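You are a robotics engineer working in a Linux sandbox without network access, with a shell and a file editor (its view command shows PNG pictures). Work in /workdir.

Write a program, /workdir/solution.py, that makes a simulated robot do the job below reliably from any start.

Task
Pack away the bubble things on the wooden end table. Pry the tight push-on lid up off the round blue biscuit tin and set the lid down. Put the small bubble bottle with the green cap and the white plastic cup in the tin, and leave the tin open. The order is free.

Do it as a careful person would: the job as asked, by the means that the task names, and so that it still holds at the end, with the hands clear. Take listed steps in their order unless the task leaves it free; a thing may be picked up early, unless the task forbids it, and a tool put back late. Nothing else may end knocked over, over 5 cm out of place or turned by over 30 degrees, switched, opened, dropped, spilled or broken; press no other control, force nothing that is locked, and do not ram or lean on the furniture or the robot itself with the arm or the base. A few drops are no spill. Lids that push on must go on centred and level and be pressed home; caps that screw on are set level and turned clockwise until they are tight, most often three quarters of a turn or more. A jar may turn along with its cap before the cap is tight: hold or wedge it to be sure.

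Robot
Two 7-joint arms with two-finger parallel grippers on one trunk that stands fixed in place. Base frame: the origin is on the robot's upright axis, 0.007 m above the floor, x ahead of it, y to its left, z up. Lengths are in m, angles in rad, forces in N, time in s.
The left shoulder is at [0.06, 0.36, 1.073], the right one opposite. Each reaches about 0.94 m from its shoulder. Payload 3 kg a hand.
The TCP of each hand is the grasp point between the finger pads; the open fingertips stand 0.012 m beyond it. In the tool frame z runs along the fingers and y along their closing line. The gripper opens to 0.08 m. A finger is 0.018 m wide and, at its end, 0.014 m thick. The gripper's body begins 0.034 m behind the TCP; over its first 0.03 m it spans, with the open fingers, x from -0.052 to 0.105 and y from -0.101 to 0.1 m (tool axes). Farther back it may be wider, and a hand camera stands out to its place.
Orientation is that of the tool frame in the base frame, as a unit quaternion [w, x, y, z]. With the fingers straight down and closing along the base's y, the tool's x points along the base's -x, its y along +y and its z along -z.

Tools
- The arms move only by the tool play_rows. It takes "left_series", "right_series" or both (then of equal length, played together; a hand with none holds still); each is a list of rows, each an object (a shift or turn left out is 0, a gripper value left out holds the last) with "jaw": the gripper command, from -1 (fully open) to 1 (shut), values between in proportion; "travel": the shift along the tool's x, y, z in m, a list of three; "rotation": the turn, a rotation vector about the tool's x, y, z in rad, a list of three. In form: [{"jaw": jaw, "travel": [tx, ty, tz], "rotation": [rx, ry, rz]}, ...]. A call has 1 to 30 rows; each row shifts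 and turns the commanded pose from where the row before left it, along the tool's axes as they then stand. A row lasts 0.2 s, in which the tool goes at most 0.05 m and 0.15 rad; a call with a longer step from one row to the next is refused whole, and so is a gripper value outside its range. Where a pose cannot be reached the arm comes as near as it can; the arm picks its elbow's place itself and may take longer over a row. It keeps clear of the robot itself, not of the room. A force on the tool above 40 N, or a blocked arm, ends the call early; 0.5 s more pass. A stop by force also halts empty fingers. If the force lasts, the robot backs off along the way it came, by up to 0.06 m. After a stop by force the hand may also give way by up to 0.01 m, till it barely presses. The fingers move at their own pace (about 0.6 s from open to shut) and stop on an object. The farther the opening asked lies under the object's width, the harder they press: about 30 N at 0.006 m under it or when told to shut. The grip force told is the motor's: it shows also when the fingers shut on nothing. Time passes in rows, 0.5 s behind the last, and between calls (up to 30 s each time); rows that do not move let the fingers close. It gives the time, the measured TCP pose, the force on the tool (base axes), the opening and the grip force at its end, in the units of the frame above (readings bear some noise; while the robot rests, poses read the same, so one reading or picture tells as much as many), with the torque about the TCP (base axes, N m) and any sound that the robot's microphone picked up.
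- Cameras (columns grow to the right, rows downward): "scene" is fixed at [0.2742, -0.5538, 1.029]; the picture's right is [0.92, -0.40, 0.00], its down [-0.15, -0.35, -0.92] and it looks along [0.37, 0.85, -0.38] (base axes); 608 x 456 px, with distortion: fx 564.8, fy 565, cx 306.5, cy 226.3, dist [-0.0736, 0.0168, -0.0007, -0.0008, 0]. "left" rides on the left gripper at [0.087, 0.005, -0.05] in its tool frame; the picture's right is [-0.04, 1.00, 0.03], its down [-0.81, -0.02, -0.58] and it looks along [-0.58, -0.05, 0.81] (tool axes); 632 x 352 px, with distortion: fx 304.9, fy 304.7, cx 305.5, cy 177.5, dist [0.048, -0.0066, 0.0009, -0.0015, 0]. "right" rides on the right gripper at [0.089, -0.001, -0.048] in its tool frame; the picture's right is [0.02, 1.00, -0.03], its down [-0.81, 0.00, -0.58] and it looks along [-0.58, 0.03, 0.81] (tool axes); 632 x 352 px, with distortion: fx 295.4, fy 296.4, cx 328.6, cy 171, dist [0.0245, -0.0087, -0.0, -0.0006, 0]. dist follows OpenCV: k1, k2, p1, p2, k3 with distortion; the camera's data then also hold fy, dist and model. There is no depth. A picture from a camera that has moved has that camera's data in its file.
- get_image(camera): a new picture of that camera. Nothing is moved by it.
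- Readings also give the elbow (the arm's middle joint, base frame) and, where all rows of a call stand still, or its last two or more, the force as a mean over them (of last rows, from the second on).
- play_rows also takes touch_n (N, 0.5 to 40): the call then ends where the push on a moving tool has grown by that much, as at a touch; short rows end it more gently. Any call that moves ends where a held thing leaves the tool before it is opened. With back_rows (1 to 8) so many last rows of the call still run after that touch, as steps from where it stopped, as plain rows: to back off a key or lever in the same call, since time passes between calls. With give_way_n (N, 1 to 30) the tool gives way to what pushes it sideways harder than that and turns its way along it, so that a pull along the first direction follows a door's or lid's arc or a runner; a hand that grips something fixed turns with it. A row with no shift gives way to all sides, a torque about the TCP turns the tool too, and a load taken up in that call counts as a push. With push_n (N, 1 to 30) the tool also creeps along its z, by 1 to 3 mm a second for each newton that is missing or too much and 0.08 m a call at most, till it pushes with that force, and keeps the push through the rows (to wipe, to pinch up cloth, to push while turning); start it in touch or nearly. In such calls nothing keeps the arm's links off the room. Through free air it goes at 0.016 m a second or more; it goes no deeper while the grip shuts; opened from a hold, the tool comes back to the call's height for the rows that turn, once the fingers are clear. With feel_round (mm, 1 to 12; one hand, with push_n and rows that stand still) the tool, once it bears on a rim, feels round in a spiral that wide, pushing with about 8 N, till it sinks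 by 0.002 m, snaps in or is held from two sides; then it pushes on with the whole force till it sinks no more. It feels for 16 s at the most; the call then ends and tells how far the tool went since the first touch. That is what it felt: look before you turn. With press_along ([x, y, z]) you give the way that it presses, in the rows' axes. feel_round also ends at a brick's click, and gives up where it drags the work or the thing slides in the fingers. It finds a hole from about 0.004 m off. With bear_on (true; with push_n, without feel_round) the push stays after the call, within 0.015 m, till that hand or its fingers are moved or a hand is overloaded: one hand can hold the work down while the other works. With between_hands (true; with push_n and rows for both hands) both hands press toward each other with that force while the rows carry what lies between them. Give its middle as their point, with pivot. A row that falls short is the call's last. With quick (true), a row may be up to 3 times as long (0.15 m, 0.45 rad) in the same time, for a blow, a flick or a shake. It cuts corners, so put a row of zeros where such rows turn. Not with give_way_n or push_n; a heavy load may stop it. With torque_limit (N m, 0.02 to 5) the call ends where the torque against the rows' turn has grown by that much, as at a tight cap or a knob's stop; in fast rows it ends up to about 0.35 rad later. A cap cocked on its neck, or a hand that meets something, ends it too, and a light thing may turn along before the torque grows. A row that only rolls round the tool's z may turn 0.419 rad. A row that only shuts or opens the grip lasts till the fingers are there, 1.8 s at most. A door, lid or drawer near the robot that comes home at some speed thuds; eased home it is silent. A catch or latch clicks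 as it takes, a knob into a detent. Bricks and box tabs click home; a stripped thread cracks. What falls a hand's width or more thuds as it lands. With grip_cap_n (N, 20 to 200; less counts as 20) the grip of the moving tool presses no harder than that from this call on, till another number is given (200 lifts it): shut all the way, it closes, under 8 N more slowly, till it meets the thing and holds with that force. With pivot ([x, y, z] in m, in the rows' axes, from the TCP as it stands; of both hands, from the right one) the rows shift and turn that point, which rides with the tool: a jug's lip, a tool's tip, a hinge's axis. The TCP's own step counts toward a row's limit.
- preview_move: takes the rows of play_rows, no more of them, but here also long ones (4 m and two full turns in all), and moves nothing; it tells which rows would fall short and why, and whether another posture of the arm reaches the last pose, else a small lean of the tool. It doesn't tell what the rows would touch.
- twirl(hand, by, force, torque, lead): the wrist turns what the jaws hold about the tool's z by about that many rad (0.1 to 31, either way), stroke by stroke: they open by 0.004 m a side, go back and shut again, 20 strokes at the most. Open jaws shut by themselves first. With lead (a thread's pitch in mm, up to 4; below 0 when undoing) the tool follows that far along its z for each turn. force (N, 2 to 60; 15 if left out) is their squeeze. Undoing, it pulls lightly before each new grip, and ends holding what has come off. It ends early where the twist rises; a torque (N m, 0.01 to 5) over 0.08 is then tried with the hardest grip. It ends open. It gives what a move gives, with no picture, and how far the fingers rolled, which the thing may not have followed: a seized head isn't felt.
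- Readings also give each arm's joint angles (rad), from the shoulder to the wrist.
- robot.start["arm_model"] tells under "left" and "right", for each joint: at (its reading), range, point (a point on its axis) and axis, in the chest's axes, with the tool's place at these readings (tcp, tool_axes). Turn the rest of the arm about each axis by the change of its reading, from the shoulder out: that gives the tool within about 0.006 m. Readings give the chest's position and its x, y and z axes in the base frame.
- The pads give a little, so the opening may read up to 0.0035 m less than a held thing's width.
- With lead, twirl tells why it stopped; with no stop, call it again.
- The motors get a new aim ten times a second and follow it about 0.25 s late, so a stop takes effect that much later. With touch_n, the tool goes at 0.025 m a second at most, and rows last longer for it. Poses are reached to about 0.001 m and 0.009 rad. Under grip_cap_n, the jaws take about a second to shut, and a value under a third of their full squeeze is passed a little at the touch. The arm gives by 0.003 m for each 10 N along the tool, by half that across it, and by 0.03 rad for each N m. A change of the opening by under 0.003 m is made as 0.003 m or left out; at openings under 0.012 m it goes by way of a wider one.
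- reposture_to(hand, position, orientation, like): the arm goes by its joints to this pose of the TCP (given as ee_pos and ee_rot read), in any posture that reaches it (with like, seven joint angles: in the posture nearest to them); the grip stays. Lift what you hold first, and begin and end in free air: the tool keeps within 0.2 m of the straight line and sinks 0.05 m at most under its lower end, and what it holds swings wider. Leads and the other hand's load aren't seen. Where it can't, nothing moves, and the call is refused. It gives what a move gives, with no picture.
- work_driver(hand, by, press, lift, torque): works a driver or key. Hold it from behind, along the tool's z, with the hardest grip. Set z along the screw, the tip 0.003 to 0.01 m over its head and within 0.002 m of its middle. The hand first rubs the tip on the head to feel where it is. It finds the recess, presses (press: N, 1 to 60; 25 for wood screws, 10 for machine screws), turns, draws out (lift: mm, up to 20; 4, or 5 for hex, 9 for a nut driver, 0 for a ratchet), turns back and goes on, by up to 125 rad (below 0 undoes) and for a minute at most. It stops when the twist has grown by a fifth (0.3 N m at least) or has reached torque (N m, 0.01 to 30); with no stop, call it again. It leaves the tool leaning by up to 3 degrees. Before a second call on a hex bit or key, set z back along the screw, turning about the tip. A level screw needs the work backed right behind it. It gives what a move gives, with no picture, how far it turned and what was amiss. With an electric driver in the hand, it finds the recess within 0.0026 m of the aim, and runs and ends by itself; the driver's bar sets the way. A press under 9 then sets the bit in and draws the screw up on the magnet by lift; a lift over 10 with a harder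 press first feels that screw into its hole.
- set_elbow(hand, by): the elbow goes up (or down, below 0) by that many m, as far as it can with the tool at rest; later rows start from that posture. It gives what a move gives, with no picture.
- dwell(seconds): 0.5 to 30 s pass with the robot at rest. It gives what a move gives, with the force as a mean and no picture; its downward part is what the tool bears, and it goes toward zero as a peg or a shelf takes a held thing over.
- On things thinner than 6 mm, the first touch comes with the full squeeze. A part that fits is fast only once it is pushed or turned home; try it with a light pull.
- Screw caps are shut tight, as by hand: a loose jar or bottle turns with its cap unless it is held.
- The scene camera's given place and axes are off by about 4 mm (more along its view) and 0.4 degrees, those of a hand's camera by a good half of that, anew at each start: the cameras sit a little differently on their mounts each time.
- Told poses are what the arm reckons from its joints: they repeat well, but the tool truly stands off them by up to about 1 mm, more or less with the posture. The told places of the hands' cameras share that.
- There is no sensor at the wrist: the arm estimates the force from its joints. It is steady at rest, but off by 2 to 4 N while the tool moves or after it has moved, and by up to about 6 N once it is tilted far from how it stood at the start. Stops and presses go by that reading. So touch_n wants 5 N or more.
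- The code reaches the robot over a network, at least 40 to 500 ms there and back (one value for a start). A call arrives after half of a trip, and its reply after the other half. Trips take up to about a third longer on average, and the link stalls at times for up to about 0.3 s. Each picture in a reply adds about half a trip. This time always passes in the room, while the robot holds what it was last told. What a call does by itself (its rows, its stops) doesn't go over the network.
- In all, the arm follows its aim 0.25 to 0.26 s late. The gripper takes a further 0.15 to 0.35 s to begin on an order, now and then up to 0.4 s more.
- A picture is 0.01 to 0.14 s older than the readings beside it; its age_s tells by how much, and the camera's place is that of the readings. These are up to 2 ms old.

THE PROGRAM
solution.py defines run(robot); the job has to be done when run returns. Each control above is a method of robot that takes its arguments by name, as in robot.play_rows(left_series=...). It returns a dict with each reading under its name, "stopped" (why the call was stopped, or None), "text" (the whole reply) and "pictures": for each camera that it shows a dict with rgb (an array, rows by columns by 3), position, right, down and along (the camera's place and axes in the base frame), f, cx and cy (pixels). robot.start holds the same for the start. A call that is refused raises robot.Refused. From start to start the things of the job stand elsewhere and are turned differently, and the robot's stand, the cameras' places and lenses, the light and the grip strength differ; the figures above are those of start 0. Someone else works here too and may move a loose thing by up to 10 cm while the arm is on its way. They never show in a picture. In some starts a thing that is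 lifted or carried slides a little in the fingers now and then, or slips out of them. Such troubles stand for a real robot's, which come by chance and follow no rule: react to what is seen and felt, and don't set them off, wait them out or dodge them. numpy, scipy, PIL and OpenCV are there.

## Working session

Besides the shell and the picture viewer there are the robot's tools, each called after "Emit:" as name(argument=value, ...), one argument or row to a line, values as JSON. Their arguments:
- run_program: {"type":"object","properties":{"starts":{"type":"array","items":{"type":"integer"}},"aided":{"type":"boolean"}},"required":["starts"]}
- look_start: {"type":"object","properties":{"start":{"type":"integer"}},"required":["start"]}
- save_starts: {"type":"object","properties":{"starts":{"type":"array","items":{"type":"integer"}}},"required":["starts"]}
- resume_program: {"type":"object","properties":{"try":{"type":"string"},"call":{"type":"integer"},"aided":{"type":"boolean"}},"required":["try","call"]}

Start 0 reads:
clock: 0.0
left_ee_pos: [0.5316, 0.3922, 0.8256]
left_ee_rot: [0.0, 0.0, 1.0, 0.0]
left_contact_force: [0.0, 0.0, 0.0]
left_wrist_torque: [0.0, 0.0, 0.0]
left_width: 0.08
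left_grip_force: 0.0
left_joint angles: [0.016, 0.265, -0.075, 2.487, 0.052, 0.389, -0.105]
left_elbow: [0.2222, 0.364, 1.356]
right_ee_pos: [0.6152, -0.1528, 0.8972]
right_ee_rot: [0.0, 0.0, 1.0, 0.0]
right_contact_force: [0.0, 0.0, 0.0]
right_wrist_torque: [0.0, 0.0, 0.0]
right_width: 0.08
right_grip_force: 0.1
right_joint angles: [0.284, 0.365, 0.075, 2.059, -0.04, 0.717, 0.384]
right_elbow: [0.2397, -0.301, 1.3388]
chest position: [-0.0002, 0.0, 1.0728]
chest axes: [[1.0, 0.0, 0.0], [0.0, 1.0, 0.0], [0.0, 0.0, 1.0]]
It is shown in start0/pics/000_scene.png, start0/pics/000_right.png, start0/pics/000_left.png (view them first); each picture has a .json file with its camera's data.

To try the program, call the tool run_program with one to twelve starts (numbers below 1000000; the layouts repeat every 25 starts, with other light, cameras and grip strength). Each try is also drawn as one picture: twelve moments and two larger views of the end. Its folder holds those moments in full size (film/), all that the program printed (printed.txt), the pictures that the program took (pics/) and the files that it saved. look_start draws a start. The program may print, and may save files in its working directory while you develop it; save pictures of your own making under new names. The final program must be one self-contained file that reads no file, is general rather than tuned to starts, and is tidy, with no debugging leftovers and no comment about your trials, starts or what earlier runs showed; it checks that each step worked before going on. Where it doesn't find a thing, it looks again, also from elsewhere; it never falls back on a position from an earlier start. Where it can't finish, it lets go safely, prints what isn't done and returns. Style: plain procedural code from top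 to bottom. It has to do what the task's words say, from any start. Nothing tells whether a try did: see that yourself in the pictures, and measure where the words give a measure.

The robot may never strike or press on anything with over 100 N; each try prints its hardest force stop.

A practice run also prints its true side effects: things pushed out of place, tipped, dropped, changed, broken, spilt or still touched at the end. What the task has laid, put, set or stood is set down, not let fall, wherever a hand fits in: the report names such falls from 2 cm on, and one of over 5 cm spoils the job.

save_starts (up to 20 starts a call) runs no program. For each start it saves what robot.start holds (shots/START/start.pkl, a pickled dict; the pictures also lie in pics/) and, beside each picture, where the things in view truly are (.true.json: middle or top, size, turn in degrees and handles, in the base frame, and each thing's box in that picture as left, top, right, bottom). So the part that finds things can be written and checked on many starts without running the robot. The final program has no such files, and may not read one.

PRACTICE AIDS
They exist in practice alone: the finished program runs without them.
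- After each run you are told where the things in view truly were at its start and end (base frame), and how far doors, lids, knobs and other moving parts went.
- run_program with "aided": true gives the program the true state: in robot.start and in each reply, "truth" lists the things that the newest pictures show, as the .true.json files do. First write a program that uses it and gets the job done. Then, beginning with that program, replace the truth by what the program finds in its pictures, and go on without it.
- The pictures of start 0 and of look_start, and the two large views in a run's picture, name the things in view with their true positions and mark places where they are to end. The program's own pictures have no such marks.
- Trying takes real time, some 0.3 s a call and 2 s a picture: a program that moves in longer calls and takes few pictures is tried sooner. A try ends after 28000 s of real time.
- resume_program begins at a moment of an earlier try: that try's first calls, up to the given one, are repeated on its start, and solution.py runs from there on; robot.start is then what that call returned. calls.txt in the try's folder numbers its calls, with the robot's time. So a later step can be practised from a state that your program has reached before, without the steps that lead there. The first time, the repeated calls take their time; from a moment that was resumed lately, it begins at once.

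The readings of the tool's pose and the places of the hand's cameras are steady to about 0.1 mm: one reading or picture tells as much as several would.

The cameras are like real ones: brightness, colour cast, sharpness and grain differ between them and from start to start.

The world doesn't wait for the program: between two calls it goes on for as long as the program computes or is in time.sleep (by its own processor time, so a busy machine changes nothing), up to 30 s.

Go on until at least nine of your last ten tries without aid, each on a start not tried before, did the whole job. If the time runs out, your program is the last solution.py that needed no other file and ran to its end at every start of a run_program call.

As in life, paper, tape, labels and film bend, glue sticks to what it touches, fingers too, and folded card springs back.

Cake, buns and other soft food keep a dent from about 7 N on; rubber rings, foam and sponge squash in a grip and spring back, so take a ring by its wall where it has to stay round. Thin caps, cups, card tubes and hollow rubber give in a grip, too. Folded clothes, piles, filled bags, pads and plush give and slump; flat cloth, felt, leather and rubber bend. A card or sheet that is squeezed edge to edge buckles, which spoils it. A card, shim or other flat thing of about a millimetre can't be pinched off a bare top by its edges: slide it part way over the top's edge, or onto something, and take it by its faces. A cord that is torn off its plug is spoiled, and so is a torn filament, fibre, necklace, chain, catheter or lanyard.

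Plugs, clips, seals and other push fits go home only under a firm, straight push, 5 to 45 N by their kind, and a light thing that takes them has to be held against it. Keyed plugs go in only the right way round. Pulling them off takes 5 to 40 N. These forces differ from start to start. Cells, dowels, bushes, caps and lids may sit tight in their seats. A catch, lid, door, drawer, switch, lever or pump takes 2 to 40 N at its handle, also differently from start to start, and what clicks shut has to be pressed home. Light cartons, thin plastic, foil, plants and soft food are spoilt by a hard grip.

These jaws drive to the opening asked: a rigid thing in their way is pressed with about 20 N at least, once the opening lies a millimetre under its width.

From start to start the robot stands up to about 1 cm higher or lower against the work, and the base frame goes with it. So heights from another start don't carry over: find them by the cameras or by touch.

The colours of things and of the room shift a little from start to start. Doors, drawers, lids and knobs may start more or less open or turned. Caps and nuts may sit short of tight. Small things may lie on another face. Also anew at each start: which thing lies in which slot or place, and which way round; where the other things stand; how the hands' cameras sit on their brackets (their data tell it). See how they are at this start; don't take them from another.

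```bash
cd /workdir; ls -laR . | head -50; cat start0/pics/*.json; nproc; python3 -c "import cv2, scipy, numpy; print(cv2.__version__, scipy.__version__, numpy.__version__)"; pip list 2>/dev/null
```

```text
.:
total 16
drwxr-xr-x  4 agent agent 4096 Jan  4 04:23 .
drwxr-xr-x 22 root  root  4096 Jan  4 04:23 ..
drwxr-xr-x  2 agent agent 4096 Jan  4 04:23 pics
drwxr-xr-x  3 agent agent 4096 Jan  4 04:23 start0

./pics:
total 8
drwxr-xr-x 2 agent agent 4096 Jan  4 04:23 .
drwxr-xr-x 4 agent agent 4096 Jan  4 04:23 ..

./start0:
total 12
drwxr-xr-x 3 agent agent 4096 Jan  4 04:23 .
drwxr-xr-x 4 agent agent 4096 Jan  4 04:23 ..
drwxr-xr-x 2 agent agent 4096 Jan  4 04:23 pics

./start0/pics:
total 1028
drwxr-xr-x 2 agent agent   4096 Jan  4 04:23 .
drwxr-xr-x 3 agent agent   4096 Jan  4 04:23 ..
-rw-r--r-- 1 agent agent    276 Jan  1  1970 000_left.json
-rw-r--r-- 1 agent agent 307560 Jan  1  1970 000_left.png
-rw-r--r-- 1 agent agent    277 Jan  1  1970 000_right.json
-rw-r--r-- 1 agent agent 295120 Jan  1  1970 000_right.png
-rw-r--r-- 1 agent agent    276 Jan  1  1970 000_scene.json
-rw-r--r-- 1 agent agent 417876 Jan  1  1970 000_scene.png
{"position": [0.4445, 0.3966, 0.8758], "right": [0.0424, 0.9987, -0.0292], "down": [0.8144, -0.0176, 0.58], "along": [0.5787, -0.0483, -0.8141], "f": 304.9, "cx": 305.5, "cy": 177.5, "fy": 304.7, "dist": [0.048, -0.0066, 0.0009, -0.0015, 0], "model": "radial", "age_s": 0.119}{"position": [0.5274, -0.1536, 0.9455], "right": [-0.0177, 0.9994, 0.0291], "down": [0.8127, -0.0026, 0.5827], "along": [0.5824, 0.0338, -0.8122], "f": 295.4, "cx": 328.6, "cy": 171.0, "fy": 296.4, "dist": [0.0245, -0.0087, -0.0, -0.0006, 0], "model": "radial", "age_s": 0.094}{"position": [0.2742, -0.5538, 1.029], "right": [0.917, -0.3988, 0.0], "down": [-0.1526, -0.351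, -0.9239], "along": [0.3685, 0.8472, -0.3827], "f": 564.8, "cx": 306.5, "cy": 226.3, "fy": 565.0, "dist": [-0.0736, 0.0168, -0.0007, -0.0008, 0], "model": "radial", "age_s": 0.125}2
4.12.0 1.16.1 2.3.5
```

View /workdir/start0/pics/000_scene.png

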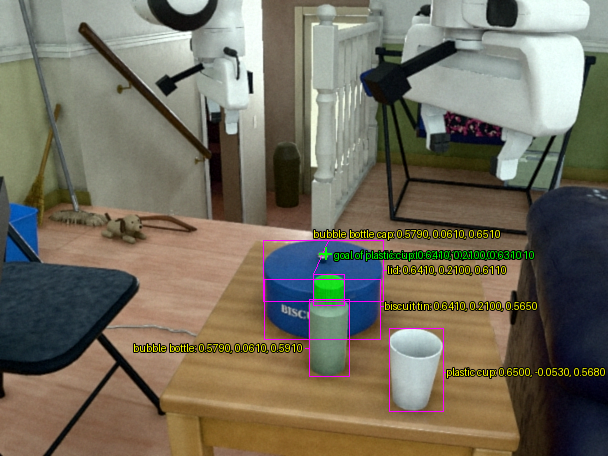

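View /workdir/start0/pics/000_right.png

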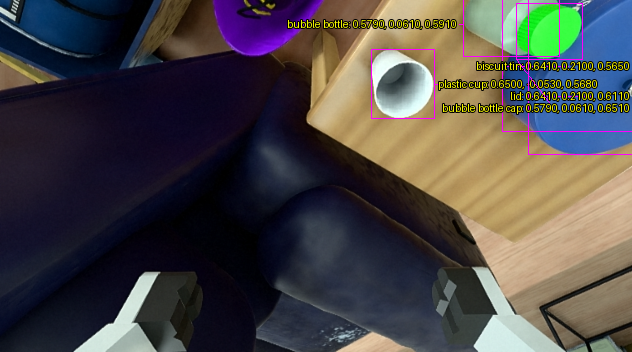

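View /workdir/start0/pics/000_left.png

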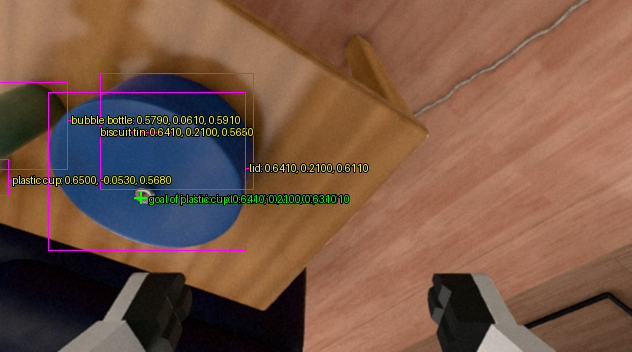

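Emit:
save_starts(
  starts=[0,1,2,3,4,5,6,7,8,9,10,11],
)

```text
shots/0: start.pkl, pics/000_scene.true.json, pics/000_right.true.json, pics/000_left.true.json
shots/1: start.pkl, pics/000_scene.true.json, pics/000_right.true.json, pics/000_left.true.json
shots/2: start.pkl, pics/000_scene.true.json, pics/000_right.true.json, pics/000_left.true.json
shots/3: start.pkl, pics/000_scene.true.json, pics/000_right.true.json, pics/000_left.true.json
shots/4: start.pkl, pics/000_scene.true.json, pics/000_right.true.json, pics/000_left.true.json
shots/5: start.pkl, pics/000_scene.true.json, pics/000_right.true.json, pics/000_left.true.json
shots/6: start.pkl, pics/000_scene.true.json, pics/000_right.true.json, pics/000_left.true.json
shots/7: start.pkl, pics/000_scene.true.json, pics/000_right.true.json, pics/000_left.true.json
shots/8: start.pkl, pics/000_scene.true.json, pics/000_right.true.json, pics/000_left.true.json
shots/9: start.pkl, pics/000_scene.true.json, pics/000_right.true.json, pics/000_left.true.json
shots/10: start.pkl, pics/000_scene.true.json, pics/000_right.true.json, pics/000_left.true.json
shots/11: start.pkl, pics/000_scene.true.json, pics/000_right.true.json, pics/000_left.true.json
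```

Emit:
look_start(
  start=1,
)

```text
clock: 0.0
left_ee_pos: [0.4948, 0.2617, 0.8818]
left_ee_rot: [0.0, -0.003, 1.0, -0.001]
left_contact_force: [0.0, 0.0, 0.0]
left_wrist_torque: [0.0, 0.0, 0.0]
left_width: 0.08
left_grip_force: 0.0
left_joint angles: [0.15, 0.052, 0.072, 2.581, -0.003, 0.508, 0.23]
left_elbow: [0.1569, 0.339, 1.384]
right_ee_pos: [0.5172, -0.2218, 0.9167]
right_ee_rot: [0.0, 0.0, 1.0, 0.0]
right_contact_force: [0.0, 0.0, 0.0]
right_wrist_torque: [0.0, 0.0, 0.0]
right_width: 0.08
right_grip_force: 0.1
right_joint angles: [0.204, 0.045, 0.089, 2.466, -0.007, 0.632, 0.298]
right_elbow: [0.1529, -0.3329, 1.3849]
chest position: [0.0001, 0.0, 1.0729]
chest axes: [[1.0, -0.0002, 0.0], [0.0002, 1.0, 0.0], [0.0, 0.0, 1.0]]
pictures: runs/002_start1/pics/000_scene.png, runs/002_start1/pics/000_right.png, runs/002_start1/pics/000_left.png
```

```bash
cd /workdir; ls shots/0 shots/0/pics; cat shots/0/pics/000_scene.true.json; echo; cat shots/1/pics/000_scene.true.json; echo; python3 -c "
import pickle
s=pickle.load(open('shots/0/start.pkl','rb'))
for k,v in s.items():
    if k=='pictures':
        for c,p in v.items(): print(c,{a:(b if a!='rgb' else b.shape) for a,b in p.items()})
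    else: print(k,v)
"
```

```text
shots/0:
pics
start.pkl

shots/0/pics:
000_left.json
000_left.png
000_left.true.json
000_right.json
000_right.png
000_right.true.json
000_scene.json
000_scene.png
000_scene.true.json
{"time_s": 0.0, "things": [{"name": "biscuit tin", "centre": [0.641, 0.21, 0.565], "size": [0.196, 0.196, 0.085], "yaw": -40.0, "tilt": 0, "foot_top_z": [0.523, 0.608], "box": [264, 279, 380, 339]}, {"name": "bubble bottle", "centre": [0.579, 0.061, 0.591], "size": [0.056, 0.056, 0.136], "yaw": -77.0, "tilt": 0, "foot_top_z": [0.523, 0.659], "box": [309, 299, 349, 376]}, {"name": "plastic cup", "centre": [0.65, -0.053, 0.568], "size": [0.068, 0.066, 0.09], "yaw": -81.0, "tilt": 0, "foot_top_z": [0.523, 0.613], "box": [389, 328, 443, 411]}, {"name": "lid", "centre": [0.641, 0.21, 0.611], "size": [0.202, 0.202, 0.034], "yaw": -40.0, "tilt": 0, "foot_top_z": [0.594, 0.628], "handles": [[0.641, 0.21, 0.623]], "box": [263, 240, 383, 301]}, {"name": "bubble bottle cap", "centre": [0.579, 0.061, 0.651], "size": [0.043, 0.042, 0.024], "yaw": -77.0, "tilt": 0, "foot_top_z": [0.639, 0.663], "box": [313, 274, 344, 305]}]}
{"time_s": 0.0, "things": [{"name": "biscuit tin", "centre": [0.618, 0.15, 0.581], "size": [0.196, 0.196, 0.085], "yaw": -49.0, "tilt": 0, "foot_top_z": [0.539, 0.624], "box": [242, 283, 369, 347]}, {"name": "bubble bottle", "centre": [0.69, -0.025, 0.607], "size": [0.056, 0.056, 0.136], "yaw": -136.0, "tilt": 0, "foot_top_z": [0.539, 0.675], "box": [390, 281, 434, 365]}, {"name": "plastic cup", "centre": [0.636, -0.137, 0.584], "size": [0.068, 0.066, 0.09], "yaw": -59.0, "tilt": 0, "foot_top_z": [0.539, 0.629], "box": [401, 327, 462, 422]}, {"name": "lid", "centre": [0.618, 0.15, 0.627], "size": [0.202, 0.202, 0.034], "yaw": -49.0, "tilt": 0, "foot_top_z":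 [0.61, 0.644], "handles": [[0.618, 0.15, 0.639]], "box": [240, 245, 371, 302]}, {"name": "bubble bottle cap", "centre": [0.69, -0.025, 0.667], "size": [0.043, 0.042, 0.024], "yaw": -136.0, "tilt": 0, "foot_top_z": [0.655, 0.679], "box": [397, 256, 430, 285]}]}
stopped None
text clock: 0.0
left_ee_pos: [0.5316, 0.3922, 0.8256]
left_ee_rot: [0.0, 0.0, 1.0, 0.0]
left_contact_force: [0.0, 0.0, 0.0]
left_wrist_torque: [0.0, 0.0, 0.0]
left_width: 0.08
left_grip_force: 0.0
left_joint angles: [0.016, 0.265, -0.075, 2.487, 0.052, 0.389, -0.105]
left_elbow: [0.2222, 0.364, 1.356]
right_ee_pos: [0.6152, -0.1528, 0.8972]
right_ee_rot: [0.0, 0.0, 1.0, 0.0]
right_contact_force: [0.0, 0.0, 0.0]
right_wrist_torque: [0.0, 0.0, 0.0]
right_width: 0.08
right_grip_force: 0.1
right_joint angles: [0.284, 0.365, 0.075, 2.059, -0.04, 0.717, 0.384]
right_elbow: [0.2397, -0.301, 1.3388]
chest position: [-0.0002, 0.0, 1.0728]
chest axes: [[1.0, 0.0, 0.0], [0.0, 1.0, 0.0], [0.0, 0.0, 1.0]]
clock 0.0
left_ee_pos [0.5316, 0.3922, 0.8256]
left_ee_rot [0.0, 0.0, 1.0, 0.0]
left_contact_force [0.0, 0.0, 0.0]
left_wrist_torque [0.0, 0.0, 0.0]
left_width 0.08
left_grip_force 0.0
left_joint angles [0.016, 0.265, -0.075, 2.487, 0.052, 0.389, -0.105]
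left_elbow [0.2222, 0.364, 1.356]
right_ee_pos [0.6152, -0.1528, 0.8972]
right_ee_rot [0.0, 0.0, 1.0, 0.0]
right_contact_force [0.0, 0.0, 0.0]
right_wrist_torque [0.0, 0.0, 0.0]
right_width 0.08
right_grip_force 0.1
right_joint angles [0.284, 0.365, 0.075, 2.059, -0.04, 0.717, 0.384]
right_elbow [0.2397, -0.301, 1.3388]
chest position [-0.0002, 0.0, 1.0728]
chest axes [[1.0, 0.0, 0.0], [0.0, 1.0, 0.0], [0.0, 0.0, 1.0]]
scene {'position': array([ 0.2742, -0.5538,  1.029 ]), 'right': array([ 0.917 , -0.3988,  0.    ]), 'down': array([-0.1526, -0.351 , -0.9239]), 'along': array([ 0.3685,  0.8472, -0.3827]), 'f': 564.8, 'cx': 306.5, 'cy': 226.3, 'fy': 565.0, 'dist': array([-0.0736,  0.0168, -0.0007, -0.0008,  0.    ]), 'model': 'radial', 'age_s': 0.125, 'rgb': (456, 608, 3)}
right {'position': array([ 0.5274, -0.1536,  0.9455]), 'right': array([-0.0177,  0.9994,  0.0291]), 'down': array([ 0.8127, -0.0026,  0.5827]), 'along': array([ 0.5824,  0.0338, -0.8122]), 'f': 295.4, 'cx': 328.6, 'cy': 171.0, 'fy': 296.4, 'dist': array([ 0.0245, -0.0087, -0.    , -0.0006,  0.    ]), 'model': 'radial', 'age_s': 0.094, 'rgb': (352, 632, 3)}
left {'position': array([0.4445, 0.3966, 0.8758]), 'right': array([ 0.0424,  0.9987, -0.0292]), 'down': array([ 0.8144, -0.0176,  0.58  ]), 'along': array([ 0.5787, -0.0483, -0.8141]), 'f': 304.9, 'cx': 305.5, 'cy': 177.5, 'fy': 304.7, 'dist': array([ 0.048 , -0.0066,  0.0009, -0.0015,  0.    ]), 'model': 'radial', 'age_s': 0.119, 'rgb': (352, 632, 3)}
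arm_model {'left': {'at': [0.01588, 0.26564, -0.07575, 2.48657, 0.05271, 0.38973, -0.10542], 'range': [[-2.86234, 2.86234], [-1.72788, 1.72788], [-2.86234, 2.86234], [0.10472, 3.03687], [-2.86234, 2.86234], [-0.57596, 3.12414], [-3.64774, 2.07694]], 'point': [[0.06, 0.36, 0.0], [0.06, 0.36, 0.0], [0.1429, 0.3587, 0.3049], [0.2224, 0.3637, 0.2833], [0.444, 0.3828, -0.0404], [0.444, 0.3828, -0.0404], [0.5316, 0.3921, -0.1473]], 'axis': [[0.0, 0.0, -1.0], [0.0159, 0.9999, 0.0], [-0.2625, 0.0042, -0.9649], [-0.0572, 0.9982, 0.0199], [-0.3785, -0.0401, 0.9247], [-0.1059, 0.9944, -0.0002], [-0.0007, 0.0001, 1.0]], 'slides': [False, False, False, False, False, False, False], 'tcp': [0.5316, 0.3921, -0.2473], 'tool_axes': [[-1.0, -0.0006, -0.0007], [-0.0006, 1.0, -0.0001], [0.0007, -0.0001, -1.0]]}, 'right': {'at': [0.28449, 0.36512, 0.07453, 2.05931, -0.03997, 0.7182, 0.38397], 'range': [[-2.86234, 2.86234], [-1.72788, 1.72788], [-2.86234, 2.86234], [0.10472, 3.03687], [-2.86234, 2.86234], [-0.57596, 3.12414], [-3.64774, 2.07694]], 'point': [[0.06, -0.36, 0.0], [0.06, -0.36, 0.0], [0.1683, -0.3283, 0.2952], [0.2403, -0.3009, 0.2658], [0.5334, -0.1858, 0.031], [0.5334, -0.1858, 0.031], [0.615, -0.1528, -0.0759]], 'axis': [[0.0, 0.0, 1.0], [-0.2807, 0.9598, 0.0], [0.3427, 0.1002, 0.9341], [-0.3467, 0.9376, 0.0266], [0.6102, 0.247, -0.7527], [-0.3749, 0.9271, 0.0003], [0.0003, 0.0004, -1.0]], 'slides': [False, False, False, False, False, False, False], 'tcp': [0.6151, -0.1527, -0.1759], 'tool_axes': [[-1.0, -0.0004, -0.0003], [-0.0004, 1.0, 0.0004], [0.0003, 0.0004, -1.0]]}}
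```

Emit:
save_starts(
  starts=[12,13,14,15,16,17,18,19,20,21,22,23,24],
)

```text
shots/12: start.pkl, pics/000_scene.true.json, pics/000_right.true.json, pics/000_left.true.json
shots/13: start.pkl, pics/000_scene.true.json, pics/000_right.true.json, pics/000_left.true.json
shots/14: start.pkl, pics/000_scene.true.json, pics/000_right.true.json, pics/000_left.true.json
shots/15: start.pkl, pics/000_scene.true.json, pics/000_right.true.json, pics/000_left.true.json
shots/16: start.pkl, pics/000_scene.true.json, pics/000_right.true.json, pics/000_left.true.json
shots/17: start.pkl, pics/000_scene.true.json, pics/000_right.true.json, pics/000_left.true.json
shots/18: start.pkl, pics/000_scene.true.json, pics/000_right.true.json, pics/000_left.true.json
shots/19: start.pkl, pics/000_scene.true.json, pics/000_right.true.json, pics/000_left.true.json
shots/20: start.pkl, pics/000_scene.true.json, pics/000_right.true.json, pics/000_left.true.json
shots/21: start.pkl, pics/000_scene.true.json, pics/000_right.true.json, pics/000_left.true.json
shots/22: start.pkl, pics/000_scene.true.json, pics/000_right.true.json, pics/000_left.true.json
shots/23: start.pkl, pics/000_scene.true.json, pics/000_right.true.json, pics/000_left.true.json
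shots/24: start.pkl, pics/000_scene.true.json, pics/000_right.true.json, pics/000_left.true.json
```

```bash
cd /workdir; mkdir -p dev; cat > dev/sum.py <<'E'
import pickle, json, numpy as np, cv2
ims={'scene':[], 'left':[], 'right':[]}
for i in range(25):
    s=pickle.load(open(f'shots/{i}/start.pkl','rb'))
    T={}
    for c in ims:
        ims[c].append(s['pictures'][c]['rgb'])
        for t in json.load(open(f'shots/{i}/pics/000_{c}.true.json'))['things']: T[t['name']]=t
    print(i, ' | '.join(f"{n[:10]} {T[n]['centre']} {T[n]['size']}" for n in ['biscuit tin','bubble bottle','plastic cup'] if n in T), T['lid']['size'], T['lid']['yaw'], [n for n in T if n not in ['biscuit tin','bubble bottle','plastic cup','lid','bubble bottle cap']])
    print('     ', s['left_ee_pos'], s['right_ee_pos'], s['pictures']['scene']['position'], s['pictures']['scene']['along'], s['pictures']['scene']['rgb'].shape, s['pictures']['left']['rgb'].shape)
for c in ims:
    for k in range(0,25,9):
        L=[cv2.resize(x,(608,456) if c=='scene' else (632,352)) for x in ims[c][k:k+9]]
        while len(L)<9: L.append(np.zeros_like(L[0]))
        M=np.vstack([np.hstack(L[j:j+3]) for j in (0,3,6)])
        cv2.imwrite(f'dev/m_{c}_{k}.png',M[...,::-1])
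E
python3 dev/sum.py
```

```text
0 biscuit ti [0.641, 0.21, 0.565] [0.196, 0.196, 0.085] | bubble bot [0.579, 0.061, 0.591] [0.056, 0.056, 0.136] | plastic cu [0.65, -0.053, 0.568] [0.068, 0.066, 0.09] [0.202, 0.202, 0.034] -40.0 []
      [0.5316, 0.3922, 0.8256] [0.6152, -0.1528, 0.8972] [ 0.2742 -0.5538  1.029 ] [ 0.3685  0.8472 -0.3827] (456, 608, 3) (352, 632, 3)
1 biscuit ti [0.618, 0.15, 0.581] [0.196, 0.196, 0.085] | bubble bot [0.69, -0.025, 0.607] [0.056, 0.056, 0.136] | plastic cu [0.636, -0.137, 0.584] [0.068, 0.066, 0.09] [0.202, 0.202, 0.034] -49.0 []
      [0.4948, 0.2617, 0.8818] [0.5172, -0.2218, 0.9167] [ 0.233  -0.6173  0.9521] [ 0.4225  0.8628 -0.2776] (456, 608, 3) (352, 632, 3)
2 biscuit ti [0.604, 0.137, 0.575] [0.196, 0.196, 0.085] | bubble bot [0.554, -0.023, 0.6] [0.056, 0.056, 0.136] | plastic cu [0.645, -0.119, 0.578] [0.068, 0.066, 0.09] [0.202, 0.202, 0.034] -44.0 []
      [0.5681, 0.2752, 0.9211] [0.5715, -0.2167, 0.8977] [ 0.0702 -0.8859  1.1592] [ 0.4258  0.8273 -0.3663] (456, 608, 3) (352, 632, 3)
3 biscuit ti [0.575, 0.191, 0.569] [0.196, 0.196, 0.085] | bubble bot [0.784, 0.047, 0.595] [0.056, 0.056, 0.136] | plastic cu [0.634, -0.075, 0.572] [0.068, 0.066, 0.09] [0.202, 0.202, 0.034] -41.0 []
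      [0.5396, 0.4267, 0.8501] [0.5477, -0.0715, 0.8849] [1.1759 0.5076 1.0372] [-0.807  -0.4465 -0.3866] (456, 608, 3) (352, 632, 3)
4 biscuit ti [0.615, 0.166, 0.565] [0.196, 0.196, 0.085] | bubble bot [0.66, 0.007, 0.591] [0.056, 0.056, 0.136] | plastic cu [0.585, -0.028, 0.568] [0.068, 0.066, 0.09] [0.202, 0.202, 0.034] -47.0 []
      [0.5718, 0.3491, 0.9013] [0.5888, -0.1842, 0.8226] [0.1929 0.734  0.8995] [ 0.4538 -0.8665 -0.2081] (456, 608, 3) (352, 632, 3)
5 biscuit ti [0.619, 0.095, 0.582] [0.196, 0.196, 0.085] | bubble bot [0.666, -0.078, 0.608] [0.056, 0.056, 0.136] | plastic cu [0.677, -0.231, 0.585] [0.068, 0.066, 0.09] [0.202, 0.202, 0.034] -45.0 []
      [0.5559, 0.2064, 0.9015] [0.574, -0.2559, 0.9027] [ 1.0669 -0.5086  1.0581] [-0.6601  0.6048 -0.4454] (456, 608, 3) (352, 632, 3)
6 biscuit ti [0.569, 0.172, 0.572] [0.196, 0.196, 0.085] | bubble bot [0.789, 0.064, 0.598] [0.056, 0.056, 0.136] | plastic cu [0.5, -0.072, 0.575] [0.068, 0.066, 0.09] [0.202, 0.202, 0.034] -42.0 []
      [0.5448, 0.3747, 0.8789] [0.5255, -0.1554, 0.8507] [ 1.0783 -0.4935  1.039 ] [-0.6615  0.662  -0.3524] (456, 608, 3) (352, 632, 3)
7 biscuit ti [0.636, 0.202, 0.568] [0.196, 0.196, 0.085] | bubble bot [0.803, 0.285, 0.594] [0.056, 0.056, 0.136] | plastic cu [0.729, -0.097, 0.571] [0.068, 0.066, 0.09] [0.202, 0.202, 0.034] -39.0 []
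      [0.5327, 0.4028, 0.8502] [0.5193, -0.1271, 0.8439] [1.3625 0.1646 0.9714] [-0.9542 -0.0513 -0.2949] (456, 608, 3) (352, 632, 3)
8 biscuit ti [0.58, 0.113, 0.572] [0.196, 0.196, 0.085] | bubble bot [0.698, 0.016, 0.597] [0.056, 0.056, 0.136] | plastic cu [0.701, -0.119, 0.575] [0.068, 0.066, 0.09] [0.202, 0.202, 0.034] -45.0 []
      [0.5412, 0.2642, 0.8665] [0.6367, -0.23, 0.9288] [ 1.0013 -0.5385  1.0294] [-0.5795  0.712  -0.3964] (456, 608, 3) (352, 632, 3)
9 biscuit ti [0.535, -0.349, 0.566] [0.196, 0.196, 0.085] | bubble bot [0.7, -0.509, 0.592] [0.056, 0.056, 0.136] | plastic cu [0.578, -0.506, 0.569] [0.068, 0.066, 0.09] [0.202, 0.202, 0.034] -90.0 []
      [0.5535, -0.0804, 0.8971] [0.3618, -0.5143, 0.8616] [ 0.6373 -1.0241  1.021 ] [-0.1626  0.8991 -0.4065] (456, 608, 3) (352, 632, 3)
10 biscuit ti [0.635, 0.137, 0.566] [0.196, 0.196, 0.085] | bubble bot [0.719, -0.007, 0.592] [0.056, 0.056, 0.136] | plastic cu [0.669, -0.154, 0.569] [0.068, 0.066, 0.09] [0.202, 0.202, 0.034] -50.0 []
      [0.534, 0.2265, 0.8399] [0.623, -0.1434, 0.8574] [ 0.2358 -0.5984  0.9576] [ 0.4575  0.8349 -0.306 ] (456, 608, 3) (352, 632, 3)
11 biscuit ti [0.657, 0.139, 0.575] [0.196, 0.196, 0.085] | bubble bot [0.778, 0.021, 0.6] [0.056, 0.056, 0.136] | plastic cu [0.668, -0.115, 0.577] [0.068, 0.066, 0.09] [0.202, 0.202, 0.034] -46.0 []
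      [0.485, 0.2417, 0.8686] [0.4911, -0.1579, 0.8442] [0.8489 0.6567 1.0257] [-0.3532 -0.8456 -0.4004] (456, 608, 3) (352, 632, 3)
12 biscuit ti [0.572, 0.193, 0.575] [0.196, 0.196, 0.085] | bubble bot [0.728, 0.149, 0.6] [0.056, 0.056, 0.136] | plastic cu [0.706, 0.004, 0.578] [0.068, 0.066, 0.09] [0.202, 0.202, 0.034] -40.0 []
      [0.5394, 0.4002, 0.8381] [0.6352, -0.1128, 0.8856] [0.0479 0.5774 1.0171] [ 0.7199 -0.5823 -0.3777] (456, 608, 3) (352, 632, 3)
13 biscuit ti [0.627, 0.215, 0.567] [0.196, 0.196, 0.085] | bubble bot [0.724, 0.034, 0.592] [0.056, 0.056, 0.136] | plastic cu [0.588, -0.023, 0.569] [0.068, 0.066, 0.09] [0.202, 0.202, 0.034] -40.0 []
      [0.5164, 0.2915, 0.8505] [0.6582, -0.1376, 0.8319] [1.275  0.1518 0.9472] [-0.9465 -0.12   -0.2995] (456, 608, 3) (352, 632, 3)
14 biscuit ti [0.58, 0.113, 0.572] [0.196, 0.196, 0.085] | bubble bot [0.808, 0.071, 0.598] [0.056, 0.056, 0.136] | plastic cu [0.593, -0.108, 0.575] [0.068, 0.066, 0.09] [0.202, 0.202, 0.034] -45.0 []
      [0.4971, 0.2584, 0.878] [0.5884, -0.2251, 0.9012] [ 0.4347 -0.6804  1.0658] [ 0.1593  0.8961 -0.4143] (456, 608, 3) (352, 632, 3)
15 biscuit ti [0.599, 0.102, 0.567] [0.196, 0.196, 0.085] | bubble bot [0.748, -0.113, 0.593] [0.056, 0.056, 0.136] | plastic cu [0.598, -0.122, 0.57] [0.068, 0.066, 0.09] [0.202, 0.202, 0.034] -47.0 []
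      [0.5651, 0.2012, 0.9255] [0.6483, -0.2162, 0.9152] [ 1.1595 -0.4063  0.9062] [-0.8041  0.5472 -0.2323] (456, 608, 3) (352, 632, 3)
16 biscuit ti [0.65, 0.186, 0.567] [0.196, 0.196, 0.085] | bubble bot [0.584, -0.04, 0.593] [0.056, 0.056, 0.136] | plastic cu [0.706, -0.125, 0.57] [0.068, 0.066, 0.09] [0.202, 0.202, 0.034] -39.0 []
      [0.5543, 0.3789, 0.8629] [0.5897, -0.2041, 0.8232] [ 1.3705 -0.0739  0.9095] [-0.9629  0.1684 -0.211 ] (456, 608, 3) (352, 632, 3)
17 biscuit ti [0.616, 0.222, 0.57] [0.196, 0.196, 0.085] | bubble bot [0.788, 0.178, 0.595] [0.056, 0.056, 0.136] | plastic cu [0.733, -0.027, 0.572] [0.068, 0.066, 0.09] [0.202, 0.202, 0.034] -40.0 ['end table']
      [0.5755, 0.3466, 0.8267] [0.5208, -0.0654, 0.9253] [ 1.121  -0.3386  0.9968] [-0.7042  0.6062 -0.3695] (456, 608, 3) (352, 632, 3)
18 biscuit ti [0.64, 0.17, 0.567] [0.196, 0.196, 0.085] | bubble bot [0.684, -0.036, 0.592] [0.056, 0.056, 0.136] | plastic cu [0.615, -0.114, 0.57] [0.068, 0.066, 0.09] [0.202, 0.202, 0.034] -41.0 []
      [0.5241, 0.3336, 0.8783] [0.5332, -0.1959, 0.8263] [0.2237 0.6793 1.0361] [ 0.4228 -0.797  -0.4313] (456, 608, 3) (352, 632, 3)
19 biscuit ti [0.68, 0.057, 0.57] [0.196, 0.196, 0.085] | bubble bot [0.771, -0.146, 0.595] [0.056, 0.056, 0.136] | plastic cu [0.585, -0.123, 0.573] [0.068, 0.066, 0.09] [0.202, 0.202, 0.034] -51.0 []
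      [0.5283, 0.1635, 0.9275] [0.5909, -0.2114, 0.8837] [ 0.1849 -0.637   0.9494] [ 0.5381  0.7938 -0.2835] (456, 608, 3) (352, 632, 3)
20 biscuit ti [0.587, 0.128, 0.581] [0.196, 0.196, 0.085] | bubble bot [0.8, 0.108, 0.606] [0.056, 0.056, 0.136] | plastic cu [0.647, -0.076, 0.584] [0.068, 0.066, 0.09] [0.202, 0.202, 0.034] -44.0 []
      [0.5641, 0.2678, 0.8593] [0.5934, -0.1525, 0.9147] [0.7264 0.7496 1.0009] [-0.1847 -0.9323 -0.3109] (456, 608, 3) (352, 632, 3)
21 biscuit ti [0.632, 0.079, 0.572] [0.196, 0.196, 0.085] | bubble bot [0.736, -0.104, 0.597] [0.056, 0.056, 0.136] | plastic cu [0.656, -0.167, 0.574] [0.068, 0.066, 0.09] [0.202, 0.202, 0.034] -46.0 []
      [0.5995, 0.2502, 0.8448] [0.539, -0.2746, 0.9187] [ 0.0522 -0.5511  0.8692] [ 0.6834  0.711  -0.166 ] (456, 608, 3) (352, 632, 3)
22 biscuit ti [0.599, 0.209, 0.577] [0.196, 0.196, 0.085] | bubble bot [0.704, 0.035, 0.603] [0.056, 0.056, 0.136] | plastic cu [0.598, -0.025, 0.58] [0.068, 0.066, 0.09] [0.202, 0.202, 0.034] -40.0 []
      [0.5364, 0.3369, 0.8631] [0.6022, -0.08, 0.9376] [ 1.1473 -0.2524  0.9888] [-0.82    0.4759 -0.3181] (456, 608, 3) (352, 632, 3)
23 biscuit ti [0.596, 0.143, 0.577] [0.196, 0.196, 0.085] | bubble bot [0.72, -0.001, 0.602] [0.056, 0.056, 0.136] | plastic cu [0.763, 0.078, 0.579] [0.068, 0.066, 0.09] [0.202, 0.202, 0.034] -44.0 []
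      [0.4849, 0.274, 0.8662] [0.518, -0.1764, 0.908] [ 1.1183 -0.4004  0.9654] [-0.7494  0.5931 -0.2944] (456, 608, 3) (352, 632, 3)
24 biscuit ti [0.619, 0.048, 0.572] [0.196, 0.196, 0.085] | bubble bot [0.592, -0.206, 0.598] [0.056, 0.056, 0.136] | plastic cu [0.763, -0.038, 0.575] [0.068, 0.066, 0.09] [0.202, 0.202, 0.034] -50.0 []
      [0.573, 0.1631, 0.8902] [0.5183, -0.2123, 0.9036] [0.8978 0.6061 0.9282] [-0.4305 -0.8719 -0.2333] (456, 608, 3) (352, 632, 3)
```

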